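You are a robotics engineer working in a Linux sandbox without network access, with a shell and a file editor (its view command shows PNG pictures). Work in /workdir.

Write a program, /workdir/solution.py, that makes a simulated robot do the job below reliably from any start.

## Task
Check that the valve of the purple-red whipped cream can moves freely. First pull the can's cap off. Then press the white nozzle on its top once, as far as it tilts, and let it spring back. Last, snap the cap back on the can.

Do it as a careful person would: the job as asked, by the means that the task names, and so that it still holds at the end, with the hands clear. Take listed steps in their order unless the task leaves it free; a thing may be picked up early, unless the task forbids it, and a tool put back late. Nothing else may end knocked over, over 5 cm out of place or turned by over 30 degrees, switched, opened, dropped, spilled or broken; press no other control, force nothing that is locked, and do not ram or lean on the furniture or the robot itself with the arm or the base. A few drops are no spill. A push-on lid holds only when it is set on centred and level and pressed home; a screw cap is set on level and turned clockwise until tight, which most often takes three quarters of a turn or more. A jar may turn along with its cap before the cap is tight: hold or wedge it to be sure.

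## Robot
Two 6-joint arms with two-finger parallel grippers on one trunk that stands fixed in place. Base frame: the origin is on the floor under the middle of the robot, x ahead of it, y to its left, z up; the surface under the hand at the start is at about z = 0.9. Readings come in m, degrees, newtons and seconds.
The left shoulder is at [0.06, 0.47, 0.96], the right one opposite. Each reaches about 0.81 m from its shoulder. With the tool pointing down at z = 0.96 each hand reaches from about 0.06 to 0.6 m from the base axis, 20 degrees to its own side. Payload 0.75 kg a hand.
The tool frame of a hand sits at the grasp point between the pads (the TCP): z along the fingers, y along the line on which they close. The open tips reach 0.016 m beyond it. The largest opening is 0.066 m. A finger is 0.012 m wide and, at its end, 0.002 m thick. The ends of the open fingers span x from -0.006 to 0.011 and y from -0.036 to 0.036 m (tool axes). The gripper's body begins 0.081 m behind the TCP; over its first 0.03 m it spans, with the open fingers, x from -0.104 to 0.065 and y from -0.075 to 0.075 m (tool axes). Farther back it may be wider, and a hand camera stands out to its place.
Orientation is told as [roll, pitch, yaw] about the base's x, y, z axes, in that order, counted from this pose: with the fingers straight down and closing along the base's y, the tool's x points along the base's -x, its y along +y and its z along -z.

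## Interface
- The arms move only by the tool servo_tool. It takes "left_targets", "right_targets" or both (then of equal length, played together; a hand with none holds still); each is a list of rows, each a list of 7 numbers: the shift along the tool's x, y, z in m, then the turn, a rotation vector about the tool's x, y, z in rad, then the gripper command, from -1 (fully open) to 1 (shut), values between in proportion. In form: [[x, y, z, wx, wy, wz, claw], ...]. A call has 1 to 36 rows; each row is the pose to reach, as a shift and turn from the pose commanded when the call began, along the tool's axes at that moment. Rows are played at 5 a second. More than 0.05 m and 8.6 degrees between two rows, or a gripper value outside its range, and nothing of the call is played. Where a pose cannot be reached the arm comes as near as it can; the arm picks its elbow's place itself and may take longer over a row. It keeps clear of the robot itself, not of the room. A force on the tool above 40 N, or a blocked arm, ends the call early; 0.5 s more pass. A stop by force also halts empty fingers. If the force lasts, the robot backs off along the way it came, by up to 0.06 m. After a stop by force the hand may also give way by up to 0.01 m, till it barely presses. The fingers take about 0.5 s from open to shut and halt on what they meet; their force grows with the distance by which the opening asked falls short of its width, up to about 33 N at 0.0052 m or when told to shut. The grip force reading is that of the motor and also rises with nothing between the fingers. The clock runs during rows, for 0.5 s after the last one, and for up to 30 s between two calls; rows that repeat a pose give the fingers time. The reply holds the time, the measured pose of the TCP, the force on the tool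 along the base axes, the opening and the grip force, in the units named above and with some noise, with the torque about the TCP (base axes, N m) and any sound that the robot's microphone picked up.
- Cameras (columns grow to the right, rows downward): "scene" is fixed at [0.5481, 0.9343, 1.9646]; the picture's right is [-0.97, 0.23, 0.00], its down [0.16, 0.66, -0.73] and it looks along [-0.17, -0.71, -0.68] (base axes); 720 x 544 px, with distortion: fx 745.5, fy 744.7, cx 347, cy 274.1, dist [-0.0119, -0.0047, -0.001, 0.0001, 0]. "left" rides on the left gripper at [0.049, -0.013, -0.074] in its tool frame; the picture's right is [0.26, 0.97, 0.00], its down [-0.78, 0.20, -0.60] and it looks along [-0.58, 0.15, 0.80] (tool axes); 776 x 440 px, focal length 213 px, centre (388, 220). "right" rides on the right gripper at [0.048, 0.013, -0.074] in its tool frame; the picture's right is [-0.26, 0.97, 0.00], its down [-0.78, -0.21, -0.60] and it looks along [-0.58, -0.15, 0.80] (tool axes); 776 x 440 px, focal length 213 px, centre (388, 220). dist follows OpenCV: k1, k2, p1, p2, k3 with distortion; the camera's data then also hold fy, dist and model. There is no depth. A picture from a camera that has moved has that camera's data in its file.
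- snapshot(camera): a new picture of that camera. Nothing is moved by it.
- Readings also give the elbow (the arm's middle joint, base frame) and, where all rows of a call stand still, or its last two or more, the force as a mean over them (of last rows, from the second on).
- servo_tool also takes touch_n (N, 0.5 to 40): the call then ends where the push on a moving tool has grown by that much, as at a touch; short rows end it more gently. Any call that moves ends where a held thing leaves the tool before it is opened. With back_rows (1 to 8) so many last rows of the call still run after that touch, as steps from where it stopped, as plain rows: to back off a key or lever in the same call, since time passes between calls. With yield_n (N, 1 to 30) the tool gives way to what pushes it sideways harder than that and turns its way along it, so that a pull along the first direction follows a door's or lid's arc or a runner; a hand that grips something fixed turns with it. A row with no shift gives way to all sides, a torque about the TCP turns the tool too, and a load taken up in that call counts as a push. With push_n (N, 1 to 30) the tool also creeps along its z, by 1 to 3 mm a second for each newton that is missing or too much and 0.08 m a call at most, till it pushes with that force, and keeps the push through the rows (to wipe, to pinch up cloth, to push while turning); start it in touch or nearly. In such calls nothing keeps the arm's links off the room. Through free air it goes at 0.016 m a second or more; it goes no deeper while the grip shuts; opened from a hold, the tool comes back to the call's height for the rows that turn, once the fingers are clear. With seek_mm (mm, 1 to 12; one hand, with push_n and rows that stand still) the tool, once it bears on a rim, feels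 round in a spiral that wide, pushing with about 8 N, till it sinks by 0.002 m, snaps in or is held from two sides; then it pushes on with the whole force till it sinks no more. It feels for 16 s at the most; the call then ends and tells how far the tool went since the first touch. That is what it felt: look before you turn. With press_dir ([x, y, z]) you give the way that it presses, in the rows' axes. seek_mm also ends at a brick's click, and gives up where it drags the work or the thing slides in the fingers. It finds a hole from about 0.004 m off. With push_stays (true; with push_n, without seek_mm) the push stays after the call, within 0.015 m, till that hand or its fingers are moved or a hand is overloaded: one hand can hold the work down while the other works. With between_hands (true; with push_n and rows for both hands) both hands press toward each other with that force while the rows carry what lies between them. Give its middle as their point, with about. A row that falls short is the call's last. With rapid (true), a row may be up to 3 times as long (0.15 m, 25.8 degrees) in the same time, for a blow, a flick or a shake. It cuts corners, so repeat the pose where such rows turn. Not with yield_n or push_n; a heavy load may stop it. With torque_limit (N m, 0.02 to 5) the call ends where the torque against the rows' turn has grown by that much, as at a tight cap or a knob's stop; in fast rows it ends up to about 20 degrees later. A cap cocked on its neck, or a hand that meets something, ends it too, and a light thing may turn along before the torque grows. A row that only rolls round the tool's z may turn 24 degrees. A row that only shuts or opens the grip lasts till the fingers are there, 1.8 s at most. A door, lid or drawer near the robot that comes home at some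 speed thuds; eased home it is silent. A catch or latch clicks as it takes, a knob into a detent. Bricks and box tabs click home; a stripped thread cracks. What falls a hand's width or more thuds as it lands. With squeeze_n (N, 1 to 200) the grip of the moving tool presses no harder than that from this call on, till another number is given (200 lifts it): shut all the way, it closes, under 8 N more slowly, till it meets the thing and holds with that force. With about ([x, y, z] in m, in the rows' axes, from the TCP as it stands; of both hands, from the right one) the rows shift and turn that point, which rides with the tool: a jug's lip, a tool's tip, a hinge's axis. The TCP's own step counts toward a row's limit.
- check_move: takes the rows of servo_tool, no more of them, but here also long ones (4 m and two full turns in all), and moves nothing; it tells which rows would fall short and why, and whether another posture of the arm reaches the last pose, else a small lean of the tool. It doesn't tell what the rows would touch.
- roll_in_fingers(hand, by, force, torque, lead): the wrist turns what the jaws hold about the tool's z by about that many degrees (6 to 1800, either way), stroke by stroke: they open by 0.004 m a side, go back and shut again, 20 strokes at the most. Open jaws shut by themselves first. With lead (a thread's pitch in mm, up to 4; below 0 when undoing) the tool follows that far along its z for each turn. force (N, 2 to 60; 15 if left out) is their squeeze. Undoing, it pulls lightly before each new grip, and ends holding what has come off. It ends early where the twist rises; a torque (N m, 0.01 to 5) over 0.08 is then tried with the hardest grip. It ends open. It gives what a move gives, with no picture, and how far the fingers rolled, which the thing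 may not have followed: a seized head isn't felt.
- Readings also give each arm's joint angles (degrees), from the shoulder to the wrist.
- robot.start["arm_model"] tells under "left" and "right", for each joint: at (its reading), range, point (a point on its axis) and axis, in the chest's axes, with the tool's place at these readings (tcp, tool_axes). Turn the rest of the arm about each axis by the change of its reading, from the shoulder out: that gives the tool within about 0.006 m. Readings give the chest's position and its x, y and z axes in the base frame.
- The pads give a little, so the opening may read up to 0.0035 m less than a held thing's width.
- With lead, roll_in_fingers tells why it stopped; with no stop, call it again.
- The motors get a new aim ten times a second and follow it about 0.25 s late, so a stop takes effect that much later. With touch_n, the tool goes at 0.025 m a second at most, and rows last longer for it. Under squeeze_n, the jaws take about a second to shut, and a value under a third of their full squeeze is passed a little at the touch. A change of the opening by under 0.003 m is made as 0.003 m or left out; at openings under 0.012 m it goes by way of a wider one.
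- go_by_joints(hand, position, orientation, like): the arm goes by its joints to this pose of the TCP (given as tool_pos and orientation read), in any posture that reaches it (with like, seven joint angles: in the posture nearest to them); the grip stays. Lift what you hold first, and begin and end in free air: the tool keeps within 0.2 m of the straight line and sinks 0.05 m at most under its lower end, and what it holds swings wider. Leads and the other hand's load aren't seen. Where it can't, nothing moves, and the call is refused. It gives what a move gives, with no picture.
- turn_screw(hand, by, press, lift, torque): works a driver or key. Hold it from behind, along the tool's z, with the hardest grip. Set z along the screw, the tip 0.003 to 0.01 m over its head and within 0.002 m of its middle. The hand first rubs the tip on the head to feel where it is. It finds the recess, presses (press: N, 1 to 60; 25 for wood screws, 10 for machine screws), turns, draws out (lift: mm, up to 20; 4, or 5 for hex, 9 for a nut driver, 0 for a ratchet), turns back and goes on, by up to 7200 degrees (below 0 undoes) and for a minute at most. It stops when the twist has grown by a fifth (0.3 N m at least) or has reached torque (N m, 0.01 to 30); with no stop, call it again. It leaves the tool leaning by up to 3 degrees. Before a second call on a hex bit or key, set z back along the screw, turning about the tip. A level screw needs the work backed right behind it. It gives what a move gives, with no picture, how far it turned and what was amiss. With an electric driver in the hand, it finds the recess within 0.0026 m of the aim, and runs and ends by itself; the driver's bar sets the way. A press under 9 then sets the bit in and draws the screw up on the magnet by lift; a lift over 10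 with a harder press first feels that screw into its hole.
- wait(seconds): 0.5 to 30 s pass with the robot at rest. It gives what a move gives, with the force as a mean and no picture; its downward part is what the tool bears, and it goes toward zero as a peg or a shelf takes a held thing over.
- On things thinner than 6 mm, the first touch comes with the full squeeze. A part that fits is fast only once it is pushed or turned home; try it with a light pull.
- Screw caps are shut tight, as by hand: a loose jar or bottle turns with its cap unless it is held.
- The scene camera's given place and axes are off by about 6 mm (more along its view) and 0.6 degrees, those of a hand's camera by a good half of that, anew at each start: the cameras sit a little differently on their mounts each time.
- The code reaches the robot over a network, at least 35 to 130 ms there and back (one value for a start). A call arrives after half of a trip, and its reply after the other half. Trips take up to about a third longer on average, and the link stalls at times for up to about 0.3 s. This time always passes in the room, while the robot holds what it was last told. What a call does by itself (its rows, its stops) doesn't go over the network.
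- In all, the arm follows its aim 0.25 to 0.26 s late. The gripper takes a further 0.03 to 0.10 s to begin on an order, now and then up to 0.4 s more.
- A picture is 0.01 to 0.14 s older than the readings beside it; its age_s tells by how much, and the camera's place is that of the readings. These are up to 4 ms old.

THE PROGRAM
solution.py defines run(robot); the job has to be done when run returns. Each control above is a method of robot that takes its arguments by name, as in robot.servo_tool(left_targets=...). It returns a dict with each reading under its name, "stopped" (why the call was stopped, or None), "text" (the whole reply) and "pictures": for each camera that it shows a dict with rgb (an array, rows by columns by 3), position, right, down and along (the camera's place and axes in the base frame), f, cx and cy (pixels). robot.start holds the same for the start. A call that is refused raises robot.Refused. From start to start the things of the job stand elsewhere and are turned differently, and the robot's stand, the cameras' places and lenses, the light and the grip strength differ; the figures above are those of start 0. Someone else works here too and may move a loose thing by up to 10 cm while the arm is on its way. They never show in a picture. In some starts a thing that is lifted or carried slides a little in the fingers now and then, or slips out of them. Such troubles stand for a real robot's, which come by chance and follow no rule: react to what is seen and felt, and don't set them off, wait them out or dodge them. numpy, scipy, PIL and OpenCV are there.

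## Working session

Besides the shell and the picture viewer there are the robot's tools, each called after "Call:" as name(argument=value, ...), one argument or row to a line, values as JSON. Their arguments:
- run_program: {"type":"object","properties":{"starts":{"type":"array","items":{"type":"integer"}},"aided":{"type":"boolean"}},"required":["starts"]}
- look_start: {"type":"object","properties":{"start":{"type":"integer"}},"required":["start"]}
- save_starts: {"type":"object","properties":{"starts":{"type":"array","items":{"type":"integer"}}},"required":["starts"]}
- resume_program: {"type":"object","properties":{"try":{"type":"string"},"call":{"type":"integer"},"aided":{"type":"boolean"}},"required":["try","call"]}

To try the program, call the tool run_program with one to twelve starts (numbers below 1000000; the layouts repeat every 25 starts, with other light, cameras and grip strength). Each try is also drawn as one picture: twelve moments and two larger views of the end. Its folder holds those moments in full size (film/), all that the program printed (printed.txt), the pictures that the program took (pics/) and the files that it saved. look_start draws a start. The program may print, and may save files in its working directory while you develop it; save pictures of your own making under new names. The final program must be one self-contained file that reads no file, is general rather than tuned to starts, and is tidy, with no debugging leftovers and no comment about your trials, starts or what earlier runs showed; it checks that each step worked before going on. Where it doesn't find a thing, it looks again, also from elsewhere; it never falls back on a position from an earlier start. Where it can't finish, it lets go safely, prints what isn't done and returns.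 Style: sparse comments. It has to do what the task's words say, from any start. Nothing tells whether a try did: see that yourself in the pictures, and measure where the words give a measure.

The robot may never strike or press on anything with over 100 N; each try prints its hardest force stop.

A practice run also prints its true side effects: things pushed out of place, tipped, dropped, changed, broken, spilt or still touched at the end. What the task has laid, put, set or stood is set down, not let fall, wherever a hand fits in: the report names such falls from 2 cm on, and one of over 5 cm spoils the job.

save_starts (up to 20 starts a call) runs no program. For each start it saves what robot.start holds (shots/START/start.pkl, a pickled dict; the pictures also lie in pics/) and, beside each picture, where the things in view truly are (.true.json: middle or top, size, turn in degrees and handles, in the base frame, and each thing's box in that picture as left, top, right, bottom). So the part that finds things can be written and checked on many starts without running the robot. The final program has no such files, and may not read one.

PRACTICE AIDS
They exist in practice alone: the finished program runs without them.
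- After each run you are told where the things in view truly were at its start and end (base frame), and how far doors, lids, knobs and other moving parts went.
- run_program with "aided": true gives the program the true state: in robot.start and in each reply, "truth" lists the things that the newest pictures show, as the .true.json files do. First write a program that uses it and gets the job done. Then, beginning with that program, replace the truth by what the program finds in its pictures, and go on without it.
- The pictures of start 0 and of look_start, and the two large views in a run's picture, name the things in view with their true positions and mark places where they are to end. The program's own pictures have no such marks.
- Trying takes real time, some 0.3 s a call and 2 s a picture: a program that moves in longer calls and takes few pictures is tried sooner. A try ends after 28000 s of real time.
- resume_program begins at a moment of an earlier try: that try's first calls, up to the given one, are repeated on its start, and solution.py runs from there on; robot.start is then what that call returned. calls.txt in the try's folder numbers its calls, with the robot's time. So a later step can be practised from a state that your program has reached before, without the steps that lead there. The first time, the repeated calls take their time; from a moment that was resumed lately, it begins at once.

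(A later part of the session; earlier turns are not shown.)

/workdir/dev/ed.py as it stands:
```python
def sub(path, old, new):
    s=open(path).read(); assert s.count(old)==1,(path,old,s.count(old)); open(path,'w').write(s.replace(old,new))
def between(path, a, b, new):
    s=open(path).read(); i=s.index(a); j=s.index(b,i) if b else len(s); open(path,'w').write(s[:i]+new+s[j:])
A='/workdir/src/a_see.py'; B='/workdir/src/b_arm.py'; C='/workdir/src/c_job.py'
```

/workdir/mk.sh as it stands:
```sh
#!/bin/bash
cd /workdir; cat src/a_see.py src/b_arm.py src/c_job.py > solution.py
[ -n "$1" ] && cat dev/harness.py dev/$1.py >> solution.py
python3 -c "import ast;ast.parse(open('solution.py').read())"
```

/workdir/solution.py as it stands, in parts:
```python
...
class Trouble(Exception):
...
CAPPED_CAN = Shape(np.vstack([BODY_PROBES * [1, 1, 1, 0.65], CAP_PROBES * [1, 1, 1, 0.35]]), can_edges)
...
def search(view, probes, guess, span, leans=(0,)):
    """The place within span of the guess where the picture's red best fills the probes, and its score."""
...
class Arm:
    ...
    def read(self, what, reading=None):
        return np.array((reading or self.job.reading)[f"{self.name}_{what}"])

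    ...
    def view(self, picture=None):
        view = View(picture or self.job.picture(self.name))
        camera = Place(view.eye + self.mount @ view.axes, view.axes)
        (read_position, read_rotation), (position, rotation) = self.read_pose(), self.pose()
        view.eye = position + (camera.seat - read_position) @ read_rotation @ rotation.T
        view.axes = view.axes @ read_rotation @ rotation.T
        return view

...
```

```bash
cd /workdir && sed -n 420,720p solution.py
```

```text
    def rows(self, aims):
        origin, axes, _ = self.forward(self.aim - self.zero)
        rows = []
        for aim in aims:
            position, rotation, _ = self.forward(aim - self.zero)
            turn = Rotation.from_matrix(axes.T @ rotation).as_rotvec()
            rows.append([*((position - origin) @ axes).tolist(), *turn.tolist(), self.claw])
        return rows

    def play(self, aims):
        return self.job.play({self: aims})

    def ramp(self, aim, pace=0.015):
        stretch = np.abs(self.forward(aim)[2] @ (aim - self.aim))
        count = int(np.ceil(max(np.linalg.norm(stretch[:3]) / pace, np.linalg.norm(stretch[3:]) / 0.1, 1)))
        return list(np.linspace(self.aim, aim, count + 1)[1:])

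    def grip(self, claw, weight=0):
        self.relax(weight)
        self.claw = claw
        self.play([self.aim] * 4)
        return self.read("opening")

    def empty(self):
        return self.read("opening") < 0.02

    def follow(self, path):
        """Lead the joints along a path through free air, taking up the slack of each one that turns round."""
        way, aims, led = self.way, [], np.zeros(6, bool)
        for last, joints in zip(path, path[1:]):
            going = np.abs(joints - last) * len(path) > 2 * self.STILL
            way, led = np.where(going, np.sign(joints - last), way), led | going
            lag = self.lag + (way - self.way) * self.slack / 2
            aims = aims or self.ramp(np.where(led, last + lag, self.aim), 0.025)
            aims.append(np.where(led, joints + lag, self.aim))
        if not self.play(aims + aims[-1:]):
            raise Stopped(f"the {self.name} hand was stopped")
        reached = self.joints()
        stuck = np.abs(reached - path[0]) < 0.2 * np.abs(path[-1] - path[0])
        lag = np.where(led, self.aim - reached + stuck * way * 0.05 * self.SLACK, self.lag)
        slack = np.clip((self.slack + np.abs(lag - self.lag)) / 2, 0.3 * self.SLACK, 2 * self.SLACK)
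        self.lag, self.way, self.slack = lag, way, np.where(way == self.way, self.slack, slack)

    def move(self, position, rotation, pace=0.012, trims=0):
        origin, axes = self.pose()
        turn = Rotation.from_matrix(axes.T @ rotation).as_rotvec()
        count = max(np.linalg.norm(position - origin) / pace, np.linalg.norm(turn) / 0.08)
        path = [self.joints()]
        if np.linalg.norm(position - origin) > 0.005 or np.linalg.norm(turn) > 0.015:
            for part in np.linspace(0, 1, min(int(count), 27) + 2)[1:]:
                step = Rotation.from_rotvec(turn * part).as_matrix()
                path.append(self.reach(origin + (position - origin) * part, axes @ step, path[-1]))
            self.follow(path)
        for _ in range(trims):
            miss, joints = position - self.pose()[0], self.joints()
            step = np.r_[0.8 * np.linalg.solve(self.forward(joints)[2][:3, :3], miss), 0, 0, 0]
            if np.linalg.norm(miss) > 0.0008 and (np.abs(step) > self.STILL).any():
                self.follow([joints, joints + step])

    def nudged(self, joints, goal, driving):
        """These joint angles, with the driving ones changed to bring the hand near a goal close by."""
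        position, _, jacobian = self.forward(joints)
        jacobian = jacobian * driving * np.repeat([1, 0.04], 3)[:, None]
        return joints + np.linalg.solve(jacobian.T @ jacobian + 5e-4 * np.eye(6), (goal - position) @ jacobian[:3])

    def resting(self, joints):
        """The aim at which the motors neither push nor pull at these joint angles."""
        return joints + self.lag - self.way * self.slack / 2

    def leaning(self, joints, force, driving=True):
        """The aim so far past these joint angles that the hand, held there, pushes with about this force."""
        bend = force @ self.forward(joints)[2][:3] / self.STIFFNESS
        return self.resting(joints) + bend + driving * np.clip(bend, -self.slack / 2, self.slack / 2)

    def relax(self, weight=0):
        self.job.ease({self: self.leaning(self.joints(), -weight * UP, driving=False)})

    def view(self, picture=None):
        view = View(picture or self.job.picture(self.name))
        camera = Place(view.eye + self.mount @ view.axes, view.axes)
        (read_position, read_rotation), (position, rotation) = self.read_pose(), self.pose()
        view.eye = position + (camera.seat - read_position) @ read_rotation @ rotation.T
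        view.axes = view.axes @ read_rotation @ rotation.T
        return view

    def calibrate(self):
        """Fit the joints' zero errors so that all looks show the free can upright, on the counter and in one place."""
        def places(zero):
            found = [out_of(self.forward(joints + zero - self.zero), seen) for joints, seen in self.looks]
            return np.array(found).transpose(1, 0, 2)

        def misfit(zero):
            seats, axes = places(zero)
            jumps = 4 * np.arctan(np.diff(seats, axis=0) / 0.008)
            return np.r_[zero / self.ZERO_SPREAD, axes[:, :2].ravel() / 0.02, jumps.ravel(),
                         (seats[:, 2] - COUNTER - SEAT) / 0.008]

        seen = into(self.pose(), self.can)
        self.looks.append((self.joints(), seen))
        self.zero = least_squares(misfit, self.zero, x_scale=self.ZERO_SPREAD).x
        self.can = out_of(self.pose(), seen)
        self.drift = np.linalg.norm(places(self.zero)[0] - self.can.seat, axis=1).max()

    def beside(self, back, height):
        """The pose with the pads that far short of the can's axis and that high over the cap's seat."""
        level = swing(UP, self.can.axis)
        rotation = level @ pointing(self.azimuth, self.dip)
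        return self.can.seat + level @ (height * UP - back * heading(self.azimuth)) - rotation @ PAD, rotation

    def glance(self, shape, span):
        place = locate(self.view(), shape, self.can, span)
        self.can = place or self.can
        return place is not None

    def track(self, shape, span=0.015):
        if not self.glance(shape, span):
            raise Trouble("the can isn't where it was")

    def close_in(self, back, height, free):
        """Come up to the can's axis in steps, looking after each."""
        for back in (back, 0, 0, 0, 0):
            self.move(*self.beside(back, height), trims=0 if back else 2)
            self.track(CAPPED_CAN)
            if free:
                self.calibrate()
            miss = np.abs((self.beside(0, height)[0] - self.pose()[0]) @ self.pose()[1])
            if (miss < [0.002, 0.0012, 0.003]).all():
                return
        if (miss > [0.005, 0.003, 0.006]).any():
            raise Trouble("the hand doesn't settle at the can")

    def back_off(self):
        """Let go, bring the hand up to where the can is slim, and draw it back."""
        if self.claw > 0 and not self.empty():
            self.grip(-1)
        position, rotation = self.pose()
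        position[2] = max(position[2], self.can.seat[2] + NECK)
        self.move(position, rotation, pace=0.008)
        ahead = (self.can.seat - position) @ heading(self.azimuth)
        self.move(position - max(0.13 - ahead, 0) * heading(self.azimuth), rotation)
        if self.claw > 0:
            self.grip(-1)


Stance = namedtuple("Stance", "cost azimuth dip")
Plan = namedtuple("Plan", "cost holder opener take shift hold pull press side turn")

NECK = 0.006
HOLD = -0.0375
CARRY = -0.05
# The fingers pull best hooked round the cap's rim, but to push they must be clear of the can.
PULL_GRIP = 0.01
PUSH_GRIP = 0.017
NOZZLE = 0.03
OVER_NOZZLE = 0.055
NOZZLE_RADIUS = 0.0065
# The finger's back faces this many degrees to the side of where the hand points.
FINGER_BACK = 80


def stances(arm, seat, poses, dips, wrist, spread):
    """For each way to face the can, the arm's best stance through these poses."""
    found = {}
    radial = bearing(seat - arm.points[0])
    for offset, dip in product(range(-spread, spread + 1, 8), dips):
        cost = (1.4 * offset / spread) ** 2 + ((dip - dips[0]) / 25) ** 2
        for back, height in poses:
            pose = seat + height * UP - back * heading(radial + offset), pointing(radial + offset, dip)
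            joints = arm.solve(*pose, arm.posture(*pose, wrist))
            if joints is None:
                break
            _, _, elbow, forearm, bend, _ = np.degrees(joints)
            if not (33 < elbow < 158 and abs(forearm) < 75 and bend * wrist > 14):
                break
            cost += (max(70 - elbow, 0) / 20) ** 2 + (max(28 - bend * wrist, 0) / 10) ** 2
        else:
            stance = Stance(cost, radial + offset, dip)
            found[offset] = min(found.get(offset, stance), stance)
    return found.values()


def plans(holder, opener, seat, turn, shifts):
    """Stances in which a finger's back presses the nozzle the way it tilts; with shifts, the can is moved first."""
    def crowding(a, b):
        return (max(98 - abs(a.azimuth - b.azimuth), 0) / 8) ** 2

    takes = stances(holder, seat, [(0.1, NECK), (0, NECK), (0, HOLD)], (0, -10), -1, 32)
    for shift in shifts or [np.zeros(3)]:
        pulls = stances(opener, seat + shift, [(0, PULL_GRIP), (0, 0.065)], (34, 42, 26), 1, 24)
        presses = stances(opener, seat + shift, [(0, NOZZLE), (0, 0.065)], (38, 48, 28), 1, 40)
        for take in takes if pulls else ():
            holds = [take]
            if shifts:
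                holds = stances(holder, seat + shift, [(0, CARRY)], [take.dip], -1, 32)
            for hold in holds:
                pull = min(pulls, key=lambda pull: pull.cost + crowding(hold, pull))
                twist = hold.azimuth - take.azimuth
                cost = (take.cost + hold.cost) / 2 + pull.cost + crowding(hold, pull) + (twist / 30) ** 2
                for press, side in product(presses, (1, -1)):
                    askew = wrap(turn + twist - press.azimuth - side * FINGER_BACK)
                    total = cost + press.cost + crowding(hold, press) + (askew / 16) ** 2 + 15 * np.linalg.norm(shift)
                    yield Plan(total, holder, opener, take, shifts and shift, hold, pull, press, side, turn + twist)


def make_plan(arms, seat, turn, nearest):
    """The easiest plan. The can is moved only if that helps much, and to no smaller x than nearest."""
    def best(shifts):
        found = (plan for pair in permutations(arms) for plan in plans(*pair, seat, turn, shifts))
        return min(found, key=lambda plan: plan.cost, default=None)

    plan = best(None)
    if plan is None or plan.cost > 5:
        inward = max(nearest, min(seat[0], 0.46)) - seat[0]
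        sideways = [y for y in np.arange(-0.16, 0.17, 0.04) if abs(seat[1] + y) < max(0.1, abs(seat[1]) + 0.01)]
        moving = best([np.array([min(inward, 0), y, 0]) for y in sideways])
        if moving and (plan is None or moving.cost + 3.5 < plan.cost):
            plan = moving
    if plan is None:
        raise Trouble("the can is out of reach")
    return plan


class Job:
    STEPS = ("pull the cap off", "press the nozzle", "snap the cap back on")

    def __init__(self, robot):
        self.robot, self.reading = robot, robot.start
        self.failures = (Trouble, robot.Refused)
        self.arms = [Arm(self, name) for name in ("left", "right")]
        self.plan = self.holder = self.opener = None
        self.anchor = self.origin = self.nearest = self.cap = self.trouble = None
        self.opened, self.pressed, self.capped = False, False, True

    def call(self, name, **arguments):
        self.reading = getattr(self.robot, name)(**arguments)
        if self.reading["stopped"]:
            for arm in self.arms:
                arm.aim = arm.resting(arm.joints())
        for sound in self.sounds():
            self.capped = {"pop": False, "snap": True}.get(sound, self.capped)

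    def sounds(self):
        return re.findall(r"[a-z]+", " ".join(re.findall(r"^heard(.*)", self.reading["text"], re.MULTILINE)))

    def picture(self, camera):
        return self.robot.snapshot(camera=camera)["pictures"][camera]

    def play(self, aims):
        """Send each arm's motors through its joint aims; False if the robot stopped them early."""
        self.call("servo_tool", **{f"{arm.name}_targets": arm.rows(path) for arm, path in aims.items()})
        if not self.reading["stopped"]:
            for arm, path in aims.items():
                arm.aim = path[-1]
        if self.cap and self.opener.empty():
            self.cap = None
            raise Trouble("the cap has slipped out of the fingers")
        return not self.reading["stopped"]

    def ease(self, aims):
        count = max(len(arm.ramp(aim)) for arm, aim in aims.items())
        return self.play({arm: [*np.linspace(arm.aim, aim, count + 1)[1:], aim, aim] for arm, aim in aims.items()})

    def strain(self, joints, force, brace, driving=True):
        """The opener pushes with a force from these joint angles, while the holder braces the can with another."""
        return self.ease({self.opener: self.opener.leaning(joints, force, driving),
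                          self.holder: self.holder.leaning(self.anchor, brace, driving=False)})

    def spot_can(self):
        """Roughly where the can stands: by the scene camera, or else by the hands' cameras turned this way and that."""
        middle = Place(np.array([0.5, 0, COUNTER + SEAT]), UP)
        rough, score = search(View(self.picture("scene")), CAPPED_CAN.probes, middle, (0.35, 0.45, 0))
        for angle, arm in product((50, 25, 75), self.arms):
            if score > 0.45:
                return rough
            azimuth = -angle * np.sign(arm.points[0, 1])
            arm.travel(arm.points[0] + 0.33 * heading(azimuth) + 0.22 * UP, pointing(azimuth, 52), 1)
            rough, score = search(arm.view(), CAPPED_CAN.probes, middle, (0.35, 0.45, 0.025), (-4, 0, 4))
        raise Trouble("the can is nowhere to be seen")

    def survey(self):
        """Look at the can from close by with both hands; gives its seat and its turn."""
        rough = self.spot_can()
        self.nearest = min(self.nearest or np.inf, rough.seat[0] - 0.03)
        for arm in self.arms:
            arm.can, arm.azimuth, arm.dip, arm.looks = rough, bearing(rough.seat - arm.points[0]), 46, []
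            arm.travel(*arm.beside(0.16, 0.06), 1)
        sightings = []
        for arm in self.arms:
            picture = self.picture(arm.name)
            shots = self.robot.start["pictures"][arm.name], self.robot.start
            arm.mount = mount_error([(View(p), *arm.read_pose(r), 0.066) for p, r in (shots, (picture, self.reading))])
            place = locate(arm.view(picture), CAPPED_CAN, rough, (0.13, 0.13, 0.05), (-9, -4.5, 0, 4.5, 9))
            if place is None:
                raise Trouble("the can isn't where it was")
            arm.can = place
            arm.calibrate()
            sightings.append((arm.view(picture), arm.can))
        seat = np.mean([place.seat for _, place in sightings], 0)
        scene = View(self.picture("scene"))
        place = locate(scene, CAPPED_CAN, Place(seat, UP), (0.06, 0.06, 0.012), lean=0.003)
        return seat, label_turn(sightings + [(scene, place)] * (place is not None))
```

```bash
cd /workdir && sed -n 720,1015p solution.py
```

```text
        return seat, label_turn(sightings + [(scene, place)] * (place is not None))

    def take_can(self):
        plan = self.plan = make_plan(self.arms, *self.survey(), self.nearest)
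        holder, opener = self.holder, self.opener = plan.holder, plan.opener
        _, holder.azimuth, holder.dip = plan.take
        _, opener.azimuth, opener.dip = plan.pull
        moving = plan.shift is not None
        position, rotation = opener.beside(0.1, PULL_GRIP + 0.016)
        opener.travel(position + (plan.shift if moving else 0), rotation, 1)
        holder.travel(*holder.beside(0.1, NECK), -1)
        for arm in (opener, holder):
            arm.track(CAPPED_CAN, 0.037)
            arm.calibrate()
        holder.close_in(0.045, NECK, free=True)
        if min(arm.drift for arm in self.arms) > 0.015:
            raise Trouble("the can has been moved")
        holder.move(*holder.beside(0, CARRY if moving else HOLD), pace=0.006, trims=1)
        self.grip_can()
        if moving:
            position, rotation = self.origin = holder.pose()
            twist = Rotation.from_euler("z", plan.hold.azimuth - plan.take.azimuth, degrees=True).as_matrix()
            self.carry(position + plan.shift, twist @ rotation)
        self.anchor = holder.joints()
        self.ease({holder: holder.leaning(self.anchor, -16 * UP, driving=False)})

    def grip_can(self):
        self.holder.grip(1)
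        self.check_can()

    def check_can(self):
        if self.holder.read("opening") < 0.057:
            raise Trouble("the can isn't between the fingers")

    def carry(self, goal, turned):
        """Carry the can just clear of the counter till the holder has this pose, gripping anew if it slips."""
        holder = self.holder
        start = holder.pose()
        try:
            for _ in range(4):
                position, rotation = holder.pose()
                try:
                    holder.move(position + 0.02 * UP, rotation, pace=0.006, trims=1)
                    holder.move(goal + 0.014 * UP, turned, pace=0.008, trims=1)
                    return holder.move(goal - 0.004 * UP, turned, pace=0.004)
                except Stopped:
                    holder.grip(-1)
                    position, rotation = holder.pose()
                    holder.move(np.r_[position[:2], goal[2]], rotation, pace=0.005, trims=1)
                    self.grip_can()
            raise Trouble("the can keeps slipping")
        finally:
            position, rotation = holder.pose()
            holder.azimuth += wrap(bearing(rotation[:, 2]) - bearing(start[1][:, 2]))
            for arm in self.arms:
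                arm.can = Place(arm.can.seat + (position - start[0]) * [1, 1, 0], arm.can.axis)

    def put_back(self):
        self.holder.relax()
        self.carry(*self.origin)

    def let_go(self):
        """Take both hands away, with the cap on the can and the can back where it was taken from."""
        if self.cap and not self.capped:
            self.attempt(self.set_cap_on, 2, done=lambda: not self.cap)
        if self.opener:
            self.attempt(self.opener.back_off, 2)
            if self.origin:
                self.attempt(self.put_back, 2)
            self.attempt(self.holder.back_off, 2)
        self.holder = self.opener = self.anchor = self.origin = self.cap = None

    def find_cap(self):
        """A cap that has slipped out can be taken again if it has come down on the can."""
        opener = self.opener
        opener.back_off()
        for back, height in ((0.11, 0.05), (0.07, 0.025)):
            opener.move(*opener.beside(back, height))
            place = locate(opener.view(), LONE_CAP, opener.can, 0.015)
            if place is not None and np.linalg.norm(place.seat - opener.can.seat) < 0.012:
                return
        raise Lost("the cap has fallen down")

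    def take_cap(self, back, height):
        opener = self.opener
        if opener.empty():
            self.find_cap()
            back = 0.04
        opener.track(CAPPED_CAN, 0.025)
        opener.close_in(back, height, free=False)
        if not 0.029 < opener.grip(1) < 0.039:
            opener.grip(-1)
            raise Trouble("the cap isn't between the fingers")
        opener.glance(CAPPED_CAN, 0.007)
        self.cap = into(opener.pose(), opener.can)

    def leave_cap(self):
        self.opener.grip(-1, weight=6)
        self.opener.relax()
        self.cap = None

    def tug(self, forces):
        """Pull ever harder, till the cap comes off or the fingers slide up it."""
        opener = self.opener
        joints, start = opener.joints(), opener.pose()[0]
        for force in forces:
            stopped = not self.strain(joints, force * opener.can.axis, -max(force + 2, 16) * UP)
            if stopped or not self.capped or (opener.pose()[0] - start)[2] > 0.008:
                break
        self.call("wait", seconds=0.5)
        if self.capped:
            self.check_cap(with_can=True)
            self.capped = self.cap_miss()[2] < 0.004

    def pull_cap(self):
        for back, lower in ((0.04, 0), (0, 0.002), (0, 0.004)):
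            self.take_cap(back, PULL_GRIP - lower)
            self.tug((8, 12, 16, 20, 24, 28))
            if not self.capped:
                return
            self.leave_cap()
        raise Trouble("the cap doesn't come off")

    def check_cap(self, with_can=False):
        """See how the cap sits in the fingers now."""
        opener = self.opener
        view = opener.view()
        place = locate(view, LONE_CAP, out_of(opener.pose(), self.cap), 0.019, lean=0.1)
        if place is not None:
            self.cap = into(opener.pose(), place)
        if with_can:
            opener.can = locate(view, OPEN_CAN, opener.can, 0.012) or opener.can

    def cap_pose(self, height):
        """The pose that holds the cap level, that high over its seat."""
        can, rotation = self.opener.can, self.opener.beside(0, 0)[1]
        rotation = swing(rotation @ self.cap.axis, can.axis) @ rotation
        return can.seat + height * can.axis - rotation @ self.cap.seat, rotation

    def cap_miss(self):
        return out_of(self.opener.pose(), self.cap).seat - self.opener.can.seat

    def raise_cap(self):
        """Go straight up till the cap and the fingers can pass over the nozzle."""
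        opener = self.opener
        for _ in range(3):
            position, rotation = opener.pose()
            short = OVER_NOZZLE - min(self.cap_miss()[2], (position - opener.can.seat)[2] - 0.012)
            if short < 0.006:
                return
            opener.move(position + short * UP, rotation)
            self.check_cap()

    def finger_back(self):
        return FINGERTIP + [0, self.plan.side * (self.opener.read("opening") / 2 + 0.0076), -0.015]

    def nozzle_pose(self, gap, height=NOZZLE):
        """The pose with the finger's back that far from the nozzle."""
        can, plan = self.opener.can, self.plan
        level = swing(UP, can.axis)
        rotation = level @ pointing(plan.press.azimuth, plan.press.dip, -plan.side * 18)
        way = level @ heading(plan.press.azimuth + plan.side * FINGER_BACK)
        return can.seat + height * can.axis - (NOZZLE_RADIUS + gap) * way - rotation @ self.finger_back(), rotation

    def past_touch(self):
        """How far the finger's back is from where it first touches the nozzle."""
        (position, rotation), (touch, turned) = self.opener.pose(), self.nozzle_pose(0)
        return position - touch + (rotation - turned) @ self.finger_back()

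    def tilt_nozzle(self):
        """Push ever harder, with the holder pushing back, till the nozzle is at its stop."""
        opener, holder = self.opener, self.holder
        way, anchor, before = heading(self.plan.turn), holder.forward(self.anchor)[0], opener.joints()
        off = self.past_touch()
        line, steer, steady = (off - way * (off @ way)) * [1, 1, 0], np.zeros(3), np.zeros(3)
        depths, clicked = [-1, -1], 10
        for force in range(2, 35, 2):
            # The big joints' friction counts toward the force limit, so the last of the push is left to the others.
            driving = Arm.NIMBLE if force > 10 else True
            if force <= 12:
                base = opener.joints()
            stray = line + way * (off @ way) - off
            steer = np.clip(steer + 600 * stray, -2 - 0.25 * force, 2 + 0.25 * force)
            steady += 1500 * (anchor - holder.pose()[0])
            push = force * (way - 0.2 * UP) + steer
            brace = (steady - 0.8 * push) * [1, 1, 0]
            brace = brace * min(1, 26 / np.linalg.norm(brace)) - 16 * UP
            stopped = not self.strain(opener.nudged(base, opener.pose()[0] + stray, driving), push, brace, driving)
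            if "click" in self.sounds() and not self.pressed:
                self.pressed, clicked = True, force
            opener.glance(OPEN_CAN, 0.007)
            off = self.past_touch()
            depths.append(off @ way)
            stalled = (self.pressed or depths[-1] > 0.006) and depths[-1] - depths[-3] < 0.0003
            if stopped or depths[-1] > 0.018 or (stalled and force > 2 * clicked):
                break
        # A click can go unheard, but a finger that came to rest this deep has tilted the nozzle.
        self.pressed = self.pressed or 0.006 < max(depths) < 0.013
        self.strain(before, -way, -16 * UP, Arm.NIMBLE)

    def press_nozzle(self):
        opener = self.opener
        self.check_can()
        if not self.cap:
            self.pull_cap()
        self.raise_cap()
        opener.move(*self.nozzle_pose(0.016, OVER_NOZZLE + 0.012))
        opener.move(*self.nozzle_pose(0.016, NOZZLE + 0.003))
        for gap, span in ((0.007, 0.025), (0.002, 0.015)):
            opener.glance(OPEN_CAN, span)
            opener.move(*self.nozzle_pose(gap), trims=1)
        self.tilt_nozzle()
        opener.move(*self.nozzle_pose(0.012))
        opener.glance(OPEN_CAN, 0.015)
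        if not self.pressed:
            raise Trouble("the nozzle doesn't give")

    def lower_cap(self, heights=()):
        """Bring the cap down by these heights, looking after each, till it is centred just over its seat."""
        opener = self.opener
        for height in (*heights, 0.002, 0.002, 0.002, 0.002):
            miss = self.cap_miss()
            if np.linalg.norm(miss[:2]) < 0.0012 and 0 < miss[2] < 0.0035:
                return
            opener.move(*self.cap_pose(height), pace=0.008, trims=2 if height < 0.01 else 0)
            self.check_cap(with_can=True)

    def set_cap_on(self):
        self.raise_cap()
        self.opener.move(*self.cap_pose(OVER_NOZZLE), trims=1)
        self.check_cap()
        self.lower_cap((0.02, 0.004))
        self.leave_cap()

    def push_home(self):
        opener = self.opener
        for force in (3, 8, 13, 18, 23, 27, 31):
            stopped = not self.strain(opener.joints(), -force * opener.can.axis, -10 * UP)
            if self.capped:
                return
            if stopped or np.linalg.norm(self.cap_miss()[:2]) > 0.003:
                break
        # A snap can go unheard, so try the cap with a light pull.
        self.capped = True
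        self.tug((4, 7))

    def snap_cap(self):
        self.check_can()
        if self.cap:
            self.set_cap_on()
        if not self.capped:
            self.take_cap(0, PUSH_GRIP)
            self.check_cap(with_can=True)
            self.lower_cap()
            self.push_home()
            if self.capped:
                self.leave_cap()
        if not self.capped:
            raise Trouble("the cap doesn't snap on")

    def uncap(self):
        self.take_can()
        self.pull_cap()

    def attempt(self, step, tries, done=None, between=None):
        for _ in range(tries):
            try:
                return step()
            except self.failures as trouble:
                self.trouble = trouble
            if done and done():
                return
            if between:
                between()

    def work(self):
        self.attempt(self.uncap, 6, done=lambda: not self.capped, between=self.let_go)
        self.opened = not self.capped
        if self.opened:
            self.attempt(self.press_nozzle, 3, done=lambda: self.pressed)
            self.attempt(self.snap_cap, 6, done=lambda: self.capped)

    def undone(self):
        done = self.opened, self.pressed, self.opened and self.capped
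        return [step for step, done in zip(self.STEPS, done) if not done]


def run(robot):
    job = Job(robot)
    try:
        job.work()
    except Exception as trouble:
        job.trouble = trouble
    job.let_go()
    if job.undone():
        print(f"Not done: {', '.join(job.undone())} ({job.trouble}).")
```

```bash
cd /workdir && cp solution.py dev/solution_before_final.py && python3 - <<'EOF'
exec(open('/workdir/dev/ed.py').read())
sub(C,'''            rough, score = search(arm.view(), CAPPED_CAN.probes, middle, (0.35, 0.45, 0.025), (-4, 0, 4))
        raise Trouble("the can is nowhere to be seen")
''','''            rough, score = search(arm.view(), CAPPED_CAN.probes, middle, (0.35, 0.45, 0.025), (-4, 0, 4))
        if score <= 0.45:
            raise Trouble("the can is nowhere to be seen")
        return rough
''')
sub(C,'''            if score > 0.45:
                return rough
            azimuth''','''            if score > 0.45:
                break
            azimuth''')
sub(C,'''        done = self.opened, self.pressed, self.opened and self.capped
        return [step for step, done in zip(self.STEPS, done) if not done]''','''        states = self.opened, self.pressed, self.opened and self.capped
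        return [step for step, done in zip(self.STEPS, states) if not done]''')
EOF
./mk.sh && diff dev/solution_before_final.py solution.py; python3 -m pyflakes solution.py 2>/dev/null; python3 -c "import ast;ast.parse(open('/workdir/solution.py').read())"; md5sum solution.py
```

```text
693c693
<                 return rough
---
>                 break
697c697,699
<         raise Trouble("the can is nowhere to be seen")
---
>         if score <= 0.45:
>             raise Trouble("the can is nowhere to be seen")
>         return rough
1003,1004c1005,1006
<         done = self.opened, self.pressed, self.opened and self.capped
<         return [step for step, done in zip(self.STEPS, done) if not done]
---
>         states = self.opened, self.pressed, self.opened and self.capped
>         return [step for step, done in zip(self.STEPS, states) if not done]
248cc2a92eec6f54cd660ce5437a195b  solution.py
```

Call:
run_program(
  starts=[61,62,63,64,65,66,67,68,69,70,71,72],
  aided=false,
)

```text
start 61: the program ran to its end; ended at 118 s after 108 calls; force stops 1, the hardest at 40 N; side effects: none; picture: runs/044_start61/film.png
truly, at the start (base frame, m): whipped cream can middle [0.384, -0.029, 0.984], turned 55.0 degrees; can cap middle [0.384, -0.029, 1.088], turned 55.0 degrees; measuring jug middle [0.425, 0.74, 0.972], turned -80.0 degrees; kitchen scale tare button middle [0.548, 0.649, 0.919], slid to -0.0 (shut 0.0, open 0.002)
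truly, at the end (base frame, m): whipped cream can middle [0.384, -0.03, 0.984], turned 55.0 degrees; can cap middle [0.384, -0.03, 1.088], turned 52.0 degrees; banana slice middle [0.735, -0.098, 0.937], turned 74.0 degrees
truly, parts that move: kitchen scale tare button slides from 0 (shut) to 2 (open) mm: -0 at the start, -0 to -0 on the way, -0 at the end; cream nozzle turns from 0 (shut) to 14 (open) degrees: 0 at the start, 0 to 14 on the way, -0 at the end; valve stem turns from -14 (shut) to 14 (open) degrees: 0 at the start, -3.9 to 1.2 on the way, -0 at the end

start 62: the program ran to its end; ended at 144 s after 132 calls; force stops 1, the hardest at 40 N; side effects: none; picture: runs/044_start62/film.png
truly, at the start (base frame, m): whipped cream can middle [0.435, -0.062, 0.984], turned 47.0 degrees; can cap middle [0.435, -0.062, 1.088], turned 47.0 degrees; measuring jug middle [0.425, 0.54, 0.972], turned -80.0 degrees; kitchen scale tare button middle [0.548, 0.449, 0.919], slid to -0.0 (shut 0.0, open 0.002); kitchen scale middle [0.63, 0.51, 0.909], turned -86.0 degrees
truly, at the end (base frame, m): whipped cream can middle [0.439, -0.065, 0.984], turned 46.0 degrees; can cap middle [0.439, -0.065, 1.088], turned 48.0 degrees; banana slice middle [0.735, -0.298, 0.937], turned 74.0 degrees; banana slice middle [0.747, -0.269, 0.934], turned -38.0 degrees; banana slice middle [0.767, -0.248, 0.931], turned -120.0 degrees; banana slice middle [0.766, -0.296, 0.931], turned 46.0 degrees; banana slice middle [0.766, -0.326, 0.939], turned -150.0 degrees
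truly, parts that move: kitchen scale tare button slides from 0 (shut) to 2 (open) mm: -0 at the start, -0 to -0 on the way, -0 at the end; cream nozzle turns from 0 (shut) to 14 (open) degrees: -0 at the start, -0 to 14 on the way, 0 at the end; valve stem turns from -14 (shut) to 14 (open) degrees: -0 at the start, -1.1 to 0.6 on the way, 0 at the end

start 63: the program ran to its end; ended at 143 s after 123 calls; force stops 0; side effects: none; picture: runs/044_start63/film.png
truly, at the start (base frame, m): whipped cream can middle [0.42, -0.001, 0.984], turned 59.0 degrees; can cap middle [0.42, -0.001, 1.088], turned 59.0 degrees; measuring jug middle [0.375, 0.59, 0.972], turned -80.0 degrees; kitchen scale tare button middle [0.498, 0.499, 0.919], slid to -0.0 (shut 0.0, open 0.002); kitchen scale middle [0.58, 0.56, 0.909], turned -86.0 degrees
truly, at the end (base frame, m): whipped cream can middle [0.418, 0.001, 0.984], turned 57.0 degrees; can cap middle [0.418, 0.001, 1.088], turned 49.0 degrees; banana slice middle [0.685, -0.248, 0.937], turned 74.0 degrees; banana slice middle [0.697, -0.219, 0.934], turned -38.0 degrees; banana slice middle [0.717, -0.198, 0.931], turned -120.0 degrees; banana slice middle [0.716, -0.246, 0.931], turned 46.0 degrees; banana slice middle [0.716, -0.276, 0.939], turned -150.0 degrees; banana slice middle [0.751, -0.159, 0.936], turned 159.0 degrees; glass of banana pudding middle [0.765, -0.077, 0.98], turned -92.0 degrees; embossed plate middle [0.752, -0.224, 0.929], turned -78.0 degrees
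truly, parts that move: kitchen scale tare button slides from 0 (shut) to 2 (open) mm: -0 at the start, -0 to -0 on the way, -0 at the end; cream nozzle turns from 0 (shut) to 14 (open) degrees: -0 at the start, -0 to 14 on the way, 0 at the end; valve stem turns from -14 (shut) to 14 (open) degrees: 0 at the start, -1.9 to 3.6 on the way, 0 at the end

start 64: the program ran to its end; ended at 127 s after 117 calls; force stops 0; side effects: none; picture: runs/044_start64/film.png
truly, at the start (base frame, m): whipped cream can middle [0.418, 0.043, 0.984], turned -92.0 degrees; can cap middle [0.418, 0.043, 1.088], turned -92.0 degrees; stand mixer beater middle [0.67, -0.61, 1.031], turned to 0.0 degrees (shut 0.0, open 180.0); mixer bowl middle [0.67, -0.628, 1.016], turned -90.0 degrees
truly, at the end (base frame, m): whipped cream can middle [0.418, 0.043, 0.984], turned -93.0 degrees; can cap middle [0.418, 0.043, 1.088], turned -89.0 degrees; banana slice middle [0.685, -0.198, 0.937], turned 74.0 degrees; banana slice middle [0.697, -0.169, 0.934], turned -38.0 degrees; banana slice middle [0.717, -0.148, 0.931], turned -120.0 degrees; banana slice middle [0.716, -0.196, 0.931], turned 46.0 degrees; banana slice middle [0.716, -0.226, 0.939], turned -150.0 degrees; banana slice middle [0.751, -0.109, 0.936], turned 159.0 degrees; glass of banana pudding middle [0.765, -0.027, 0.98], turned -92.0 degrees; embossed plate middle [0.752, -0.174, 0.929], turned -78.0 degrees; banana slice middle [0.747, -0.221, 0.932], turned 129.0 degrees; banana slice middle [0.768, -0.168, 0.939], turned 99.0 degrees; banana slice middle [0.78, -0.104, 0.94], turned -10.0 degrees; banana slice middle [0.776, -0.134, 0.932], turned 74.0 degrees; banana slice middle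 [0.778, -0.166, 0.94], turned -81.0 degrees; stemless glass middle [0.67, 0.39, 0.96], turned -92.0 degrees
truly, parts that move: stand mixer beater turns from 0 (shut) to 180 (open) degrees: 0 at the start, 0 to 0 on the way, 0 at the end; cream nozzle turns from 0 (shut) to 14 (open) degrees: 0 at the start, 0 to 14 on the way, 0 at the end; valve stem turns from -14 (shut) to 14 (open) degrees: -0 at the start, -1.4 to 4.4 on the way, 0 at the end

start 65: the program ran to its end; ended at 111 s after 101 calls; force stops 0; side effects: none; picture: runs/044_start65/film.png
truly, at the start (base frame, m): whipped cream can middle [0.393, 0.061, 0.984], turned 26.0 degrees; can cap middle [0.393, 0.061, 1.088], turned 26.0 degrees; stand mixer beater middle [0.62, -0.56, 1.031], turned to 0.0 degrees (shut 0.0, open 180.0); mixer bowl middle [0.62, -0.578, 1.016], turned -90.0 degrees; stand mixer head middle [0.701, -0.56, 1.186], turned to -0.0 degrees (shut 0.0, open 50.0)
truly, at the end (base frame, m): whipped cream can middle [0.393, 0.061, 0.984], turned 26.0 degrees; can cap middle [0.393, 0.061, 1.088], turned 16.0 degrees; banana slice middle [0.635, -0.148, 0.937], turned 74.0 degrees; banana slice middle [0.647, -0.119, 0.934], turned -38.0 degrees; banana slice middle [0.667, -0.098, 0.931], turned -120.0 degrees; banana slice middle [0.666, -0.146, 0.931], turned 46.0 degrees; banana slice middle [0.666, -0.176, 0.939], turned -150.0 degrees; banana slice middle [0.701, -0.059, 0.936], turned 159.0 degrees; glass of banana pudding middle [0.715, 0.023, 0.98], turned -92.0 degrees; embossed plate middle [0.702, -0.124, 0.929], turned -78.0 degrees; banana slice middle [0.697, -0.171, 0.932], turned 129.0 degrees; banana slice middle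 [0.718, -0.118, 0.939], turned 99.0 degrees; banana slice middle [0.726, -0.084, 0.932], turned 74.0 degrees; banana slice middle [0.73, -0.054, 0.94], turned -10.0 degrees; banana slice middle [0.728, -0.116, 0.94], turned -81.0 degrees; stemless glass middle [0.62, 0.44, 0.96], turned -92.0 degrees
truly, parts that move: stand mixer beater turns from 0 (shut) to 180 (open) degrees: 0 at the start, 0 to 0 on the way, 0 at the end; stand mixer head turns from 0 (shut) to 50 (open) degrees: -0 at the start, -0 to -0 on the way, -0 at the end; cream nozzle turns from 0 (shut) to 14 (open) degrees: -0 at the start, -0 to 14 on the way, 0 at the end; valve stem turns from -14 (shut) to 14 (open) degrees: 0 at the start, -0.7 to 0.9 on the way, -0 at the end

start 66: the program ran to its end; ended at 131 s after 112 calls; force stops 0; side effects: none; picture: runs/044_start66/film.png
truly, at the start (base frame, m): whipped cream can middle [0.403, -0.002, 0.984], turned 60.0 degrees; can cap middle [0.403, -0.002, 1.088], turned 60.0 degrees; measuring jug middle [0.375, 0.64, 0.972], turned -80.0 degrees; kitchen scale tare button middle [0.498, 0.549, 0.919], slid to -0.0 (shut 0.0, open 0.002); kitchen scale middle [0.58, 0.61, 0.909], turned -86.0 degrees; stemless glass middle [0.67, 0.39, 0.96], turned -92.0 degrees
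truly, at the end (base frame, m): whipped cream can middle [0.404, -0.002, 0.984], turned 59.0 degrees; can cap middle [0.404, -0.002, 1.088], turned 52.0 degrees; banana slice middle [0.697, -0.169, 0.934], turned -38.0 degrees; banana slice middle [0.717, -0.148, 0.931], turned -120.0 degrees; banana slice middle [0.751, -0.109, 0.936], turned 159.0 degrees; embossed plate middle [0.752, -0.174, 0.929], turned -78.0 degrees; glass of banana pudding middle [0.765, -0.027, 0.98], turned -92.0 degrees; banana slice middle [0.768, -0.168, 0.939], turned 99.0 degrees; banana slice middle [0.776, -0.134, 0.932], turned 74.0 degrees; banana slice middle [0.778, -0.166, 0.94], turned -81.0 degrees; banana slice middle [0.78, -0.104, 0.94], turned -10.0 degrees; banana slice middle [0.778, -0.198, 0.946], turned -93.0 degrees; banana slice middle [0.776, -0.2, 0.939], turned -176.0 degrees; banana slice middle [0.775, -0.2, 0.931], turned 101.0 degrees
truly, parts that move: kitchen scale tare button slides from 0 (shut) to 2 (open) mm: -0 at the start, -0 to -0 on the way, -0 at the end; cream nozzle turns from 0 (shut) to 14 (open) degrees: -0 at the start, -0 to 14 on the way, 0 at the end; valve stem turns from -14 (shut) to 14 (open) degrees: -0 at the start, -0 to 2 on the way, 0 at the end

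start 67: the program ran to its end; ended at 140 s after 119 calls; force stops 0; side effects: cream can tipped; cream can/cap tipped; cream can was pushed out of place; picture: runs/044_start67/film.png
truly, at the start (base frame, m): whipped cream can middle [0.598, 0.012, 0.984], turned -92.0 degrees; can cap middle [0.598, 0.012, 1.088], turned -92.0 degrees
truly, at the end (base frame, m): whipped cream can middle [0.601, 0.01, 0.933], turned -20.0 degrees; cream nozzle middle [0.566, -0.084, 0.933], turned to 0.0 degrees (shut 0.0, open 14.0); valve stem middle [0.572, -0.069, 0.933], turned to 0.0 degrees (shut -14.0, open 14.0); can cap middle [0.8, -0.079, 0.936], turned -128.0 degrees; banana slice middle [0.835, 0.002, 0.937], turned 74.0 degrees; banana slice middle [0.866, -0.026, 0.939], turned -150.0 degrees; banana slice middle [0.847, 0.031, 0.934], turned -38.0 degrees; banana slice middle [0.866, 0.004, 0.931], turned 46.0 degrees; banana slice middle [0.867, 0.052, 0.931], turned -120.0 degrees; banana slice middle [0.897, -0.021, 0.932], turned 129.0 degrees; embossed plate middle [0.902, 0.026, 0.929], turned -78.0 degrees; stand mixer beater middle [0.82, -0.41, 1.031], turned to 0.0 degrees (shut 0.0, open 180.0); banana slice middle [0.927, -0.031, 0.934], turned -65.0 degrees; mixer bowl middle [0.82, -0.428, 1.016], turned -90.0 degrees; banana slice middle [0.928, 0.001, 0.946], turned -93.0 degrees; banana slice middle [0.926, 0.0, 0.939], turned -176.0 degrees
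truly, parts that move: cream nozzle turns from 0 (shut) to 14 (open) degrees: 0 at the start, -0.3 to 13.8 on the way, 0 at the end; valve stem turns from -14 (shut) to 14 (open) degrees: 0 at the start, -0.3 to 4.1 on the way, 0 at the end; stand mixer beater turns from 0 (shut) to 180 (open) degrees: 0 at the start, 0 to 0 on the way, 0 at the end
Not done: snap the cap back on (the can isn't where it was).

start 68: the program ran to its end; ended at 122 s after 113 calls; force stops 0; side effects: none; picture: runs/044_start68/film.png
truly, at the start (base frame, m): whipped cream can middle [0.299, -0.117, 0.984], turned -4.0 degrees; can cap middle [0.299, -0.117, 1.088], turned -4.0 degrees; kitchen scale tare button middle [0.448, 0.649, 0.919], slid to -0.0 (shut 0.0, open 0.002); measuring jug middle [0.325, 0.74, 0.972], turned -80.0 degrees; stemless glass middle [0.62, 0.49, 0.96], turned -92.0 degrees; kitchen scale middle [0.53, 0.71, 0.909], turned -86.0 degrees; top utensil unit drawer middle [0.473, 0.58, 0.78], slid to 0.0 (shut 0.0, open 0.475)
truly, at the end (base frame, m): whipped cream can middle [0.3, -0.116, 0.984], turned -4.0 degrees; can cap middle [0.3, -0.116, 1.088], turned -6.0 degrees; banana slice middle [0.635, -0.098, 0.937], turned 74.0 degrees; banana slice middle [0.647, -0.069, 0.934], turned -38.0 degrees; banana slice middle [0.667, -0.048, 0.931], turned -120.0 degrees; banana slice middle [0.666, -0.096, 0.931], turned 46.0 degrees
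truly, parts that move: kitchen scale tare button slides from 0 (shut) to 2 (open) mm: -0 at the start, -0 to -0 on the way, -0 at the end; top utensil unit drawer slides from 0 (shut) to 475 (open) mm: 0 at the start, 0 to 0 on the way, 0 at the end; cream nozzle turns from 0 (shut) to 14 (open) degrees: 0 at the start, 0 to 14 on the way, 0 at the end; valve stem turns from -14 (shut) to 14 (open) degrees: -0 at the start, -1.4 to 2.1 on the way, 0 at the end

start 69: the program ran to its end; ended at 128 s after 121 calls; force stops 0; side effects: none; picture: runs/044_start69/film.png
truly, at the start (base frame, m): whipped cream can middle [0.422, 0.001, 0.984], turned 31.0 degrees; can cap middle [0.422, 0.001, 1.088], turned 31.0 degrees; stand mixer beater middle [0.62, -0.41, 1.031], turned to 0.0 degrees (shut 0.0, open 180.0); mixer bowl middle [0.62, -0.428, 1.016], turned -90.0 degrees; stand mixer head middle [0.701, -0.41, 1.186], turned to -0.0 degrees (shut 0.0, open 50.0); microwave door middle [0.578, -0.754, 1.041], turned to 0.0 degrees (shut 0.0, open 100.0)
truly, at the end (base frame, m): whipped cream can middle [0.421, 0.003, 0.984], turned 28.0 degrees; can cap middle [0.421, 0.003, 1.088], turned 9.0 degrees; banana slice middle [0.635, 0.002, 0.937], turned 74.0 degrees; banana slice middle [0.647, 0.031, 0.934], turned -38.0 degrees; banana slice middle [0.666, -0.026, 0.939], turned -150.0 degrees; banana slice middle [0.667, 0.052, 0.931], turned -120.0 degrees; banana slice middle [0.666, 0.004, 0.931], turned 46.0 degrees; banana slice middle [0.697, -0.021, 0.932], turned 129.0 degrees; banana slice middle [0.701, 0.091, 0.936], turned 159.0 degrees; glass of banana pudding middle [0.715, 0.173, 0.98], turned -92.0 degrees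; embossed plate middle [0.702, 0.026, 0.929], turned -78.0 degrees; banana slice middle [0.718, 0.032, 0.939], turned 99.0 degrees; banana slice middle [0.727, -0.03, 0.934], turned -65.0 degrees; banana slice middle [0.73, 0.096, 0.94], turned -10.0 degrees; banana slice middle [0.728, 0.002, 0.946], turned -93.0 degrees; banana slice middle [0.726, 0.066, 0.932], turned 74.0 degrees
truly, parts that move: stand mixer beater turns from 0 (shut) to 180 (open) degrees: 0 at the start, 0 to 0 on the way, 0 at the end; stand mixer head turns from 0 (shut) to 50 (open) degrees: -0 at the start, -0 to -0 on the way, -0 at the end; microwave door turns from 0 (shut) to 100 (open) degrees: 0 at the start, 0 to 0 on the way, 0 at the end; cream nozzle turns from 0 (shut) to 14 (open) degrees: -0 at the start, -0 to 14 on the way, 0 at the end; valve stem turns from -14 (shut) to 14 (open) degrees: -0 at the start, -1.3 to 0.3 on the way, -0 at the end

start 70: the program ran to its end; ended at 138 s after 126 calls; force stops 1, the hardest at 40 N; side effects: none; picture: runs/044_start70/film.png
truly, at the start (base frame, m): whipped cream can middle [0.517, 0.003, 0.984], turned -93.0 degrees; measuring jug middle [0.375, 0.74, 0.972], turned -80.0 degrees; kitchen scale tare button middle [0.498, 0.649, 0.919], slid to -0.0 (shut 0.0, open 0.002); stand mixer beater middle [0.67, -0.51, 1.031], turned to 0.0 degrees (shut 0.0, open 180.0); mixer bowl middle [0.67, -0.528, 1.016], turned -90.0 degrees; stemless glass middle [0.67, 0.49, 0.96], turned -92.0 degrees; kitchen scale middle [0.58, 0.71, 0.909], turned -86.0 degrees
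truly, at the end (base frame, m): whipped cream can middle [0.517, 0.002, 0.984], turned -92.0 degrees; can cap middle [0.517, 0.002, 1.088], turned -97.0 degrees; banana slice middle [0.685, -0.098, 0.937], turned 74.0 degrees; banana slice middle [0.697, -0.069, 0.934], turned -38.0 degrees; banana slice middle [0.716, -0.126, 0.939], turned -150.0 degrees; banana slice middle [0.716, -0.096, 0.931], turned 46.0 degrees; banana slice middle [0.717, -0.048, 0.931], turned -120.0 degrees; banana slice middle [0.747, -0.121, 0.932], turned 129.0 degrees; embossed plate middle [0.752, -0.074, 0.929], turned -78.0 degrees; banana slice middle [0.751, -0.009, 0.936], turned 159.0 degrees; banana slice middle [0.768, -0.068, 0.939], turned 99.0 degrees; banana slice middle [0.778, -0.098, 0.946], turned -93.0 degrees; banana slice middle [0.776, -0.1, 0.939], turned -176.0 degrees; banana slice middle [0.775, -0.1, 0.931], turned 101.0 degrees; banana slice middle [0.777, -0.13, 0.934], turned -65.0 degrees; vanilla wafer middle [0.763, 0.089, 1.009], turned -114.0 degrees
truly, parts that move: kitchen scale tare button slides from 0 (shut) to 2 (open) mm: -0 at the start, -0 to -0 on the way, -0 at the end; stand mixer beater turns from 0 (shut) to 180 (open) degrees: 0 at the start, 0 to 0 on the way, 0 at the end; cream nozzle turns from 0 (shut) to 14 (open) degrees: 0 at the start, 0 to 14 on the way, 0 at the end; valve stem turns from -14 (shut) to 14 (open) degrees: 0 at the start, 0 to 5.5 on the way, -0 at the end

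start 71: the program ran to its end; ended at 106 s after 97 calls; force stops 0; side effects: none; picture: runs/044_start71/film.png
truly, at the start (base frame, m): whipped cream can middle [0.358, -0.022, 0.984], turned -6.0 degrees; can cap middle [0.358, -0.022, 1.088], turned -6.0 degrees; measuring jug middle [0.375, 0.64, 0.972], turned -80.0 degrees; kitchen scale tare button middle [0.498, 0.549, 0.919], slid to -0.0 (shut 0.0, open 0.002); kitchen scale middle [0.58, 0.61, 0.909], turned -86.0 degrees; stemless glass middle [0.67, 0.39, 0.96], turned -92.0 degrees
truly, at the end (base frame, m): whipped cream can middle [0.359, -0.021, 0.984], turned -5.0 degrees; can cap middle [0.359, -0.021, 1.088], turned -5.0 degrees; banana slice middle [0.685, -0.198, 0.937], turned 74.0 degrees; banana slice middle [0.697, -0.169, 0.934], turned -38.0 degrees
truly, parts that move: kitchen scale tare button slides from 0 (shut) to 2 (open) mm: -0 at the start, -0 to -0 on the way, -0 at the end; cream nozzle turns from 0 (shut) to 14 (open) degrees: 0 at the start, 0 to 14 on the way, 0 at the end; valve stem turns from -14 (shut) to 14 (open) degrees: -0 at the start, -0 to 2.9 on the way, 0 at the end

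start 72: the program ran to its end; ended at 127 s after 115 calls; force stops 0; side effects: none; picture: runs/044_start72/film.png
truly, at the start (base frame, m): whipped cream can middle [0.497, -0.067, 0.984], turned -177.0 degrees; can cap middle [0.497, -0.067, 1.088], turned -177.0 degrees; measuring jug middle [0.375, 0.64, 0.972], turned -80.0 degrees; kitchen scale tare button middle [0.498, 0.549, 0.919], slid to -0.0 (shut 0.0, open 0.002); kitchen scale middle [0.58, 0.61, 0.909], turned -86.0 degrees; stemless glass middle [0.67, 0.39, 0.96], turned -92.0 degrees
truly, at the end (base frame, m): whipped cream can middle [0.498, -0.065, 0.984], turned -175.0 degrees; can cap middle [0.498, -0.065, 1.088], turned -175.0 degrees; banana slice middle [0.685, -0.198, 0.937], turned 74.0 degrees; banana slice middle [0.697, -0.169, 0.934], turned -38.0 degrees; banana slice middle [0.717, -0.148, 0.931], turned -120.0 degrees; banana slice middle [0.716, -0.226, 0.939], turned -150.0 degrees; banana slice middle [0.716, -0.196, 0.931], turned 46.0 degrees; glass of banana pudding middle [0.765, -0.027, 0.98], turned -92.0 degrees; banana slice middle [0.751, -0.109, 0.936], turned 159.0 degrees; banana slice middle [0.747, -0.221, 0.932], turned 129.0 degrees; embossed plate middle [0.752, -0.174, 0.929], turned -78.0 degrees; banana slice middle [0.768, -0.168, 0.939], turned 99.0 degrees; banana slice middle [0.78, -0.104, 0.94], turned -10.0 degrees; banana slice middle [0.778, -0.198, 0.946], turned -93.0 degrees; banana slice middle [0.778, -0.166, 0.94], turned -81.0 degrees; banana slice middle [0.776, -0.2, 0.939], turned -176.0 degrees
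truly, parts that move: kitchen scale tare button slides from 0 (shut) to 2 (open) mm: -0 at the start, -0 to -0 on the way, -0 at the end; cream nozzle turns from 0 (shut) to 14 (open) degrees: -0 at the start, -0 to 14 on the way, 0 at the end; valve stem turns from -14 (shut) to 14 (open) degrees: 0 at the start, 0 to 8.2 on the way, 0 at the end
```

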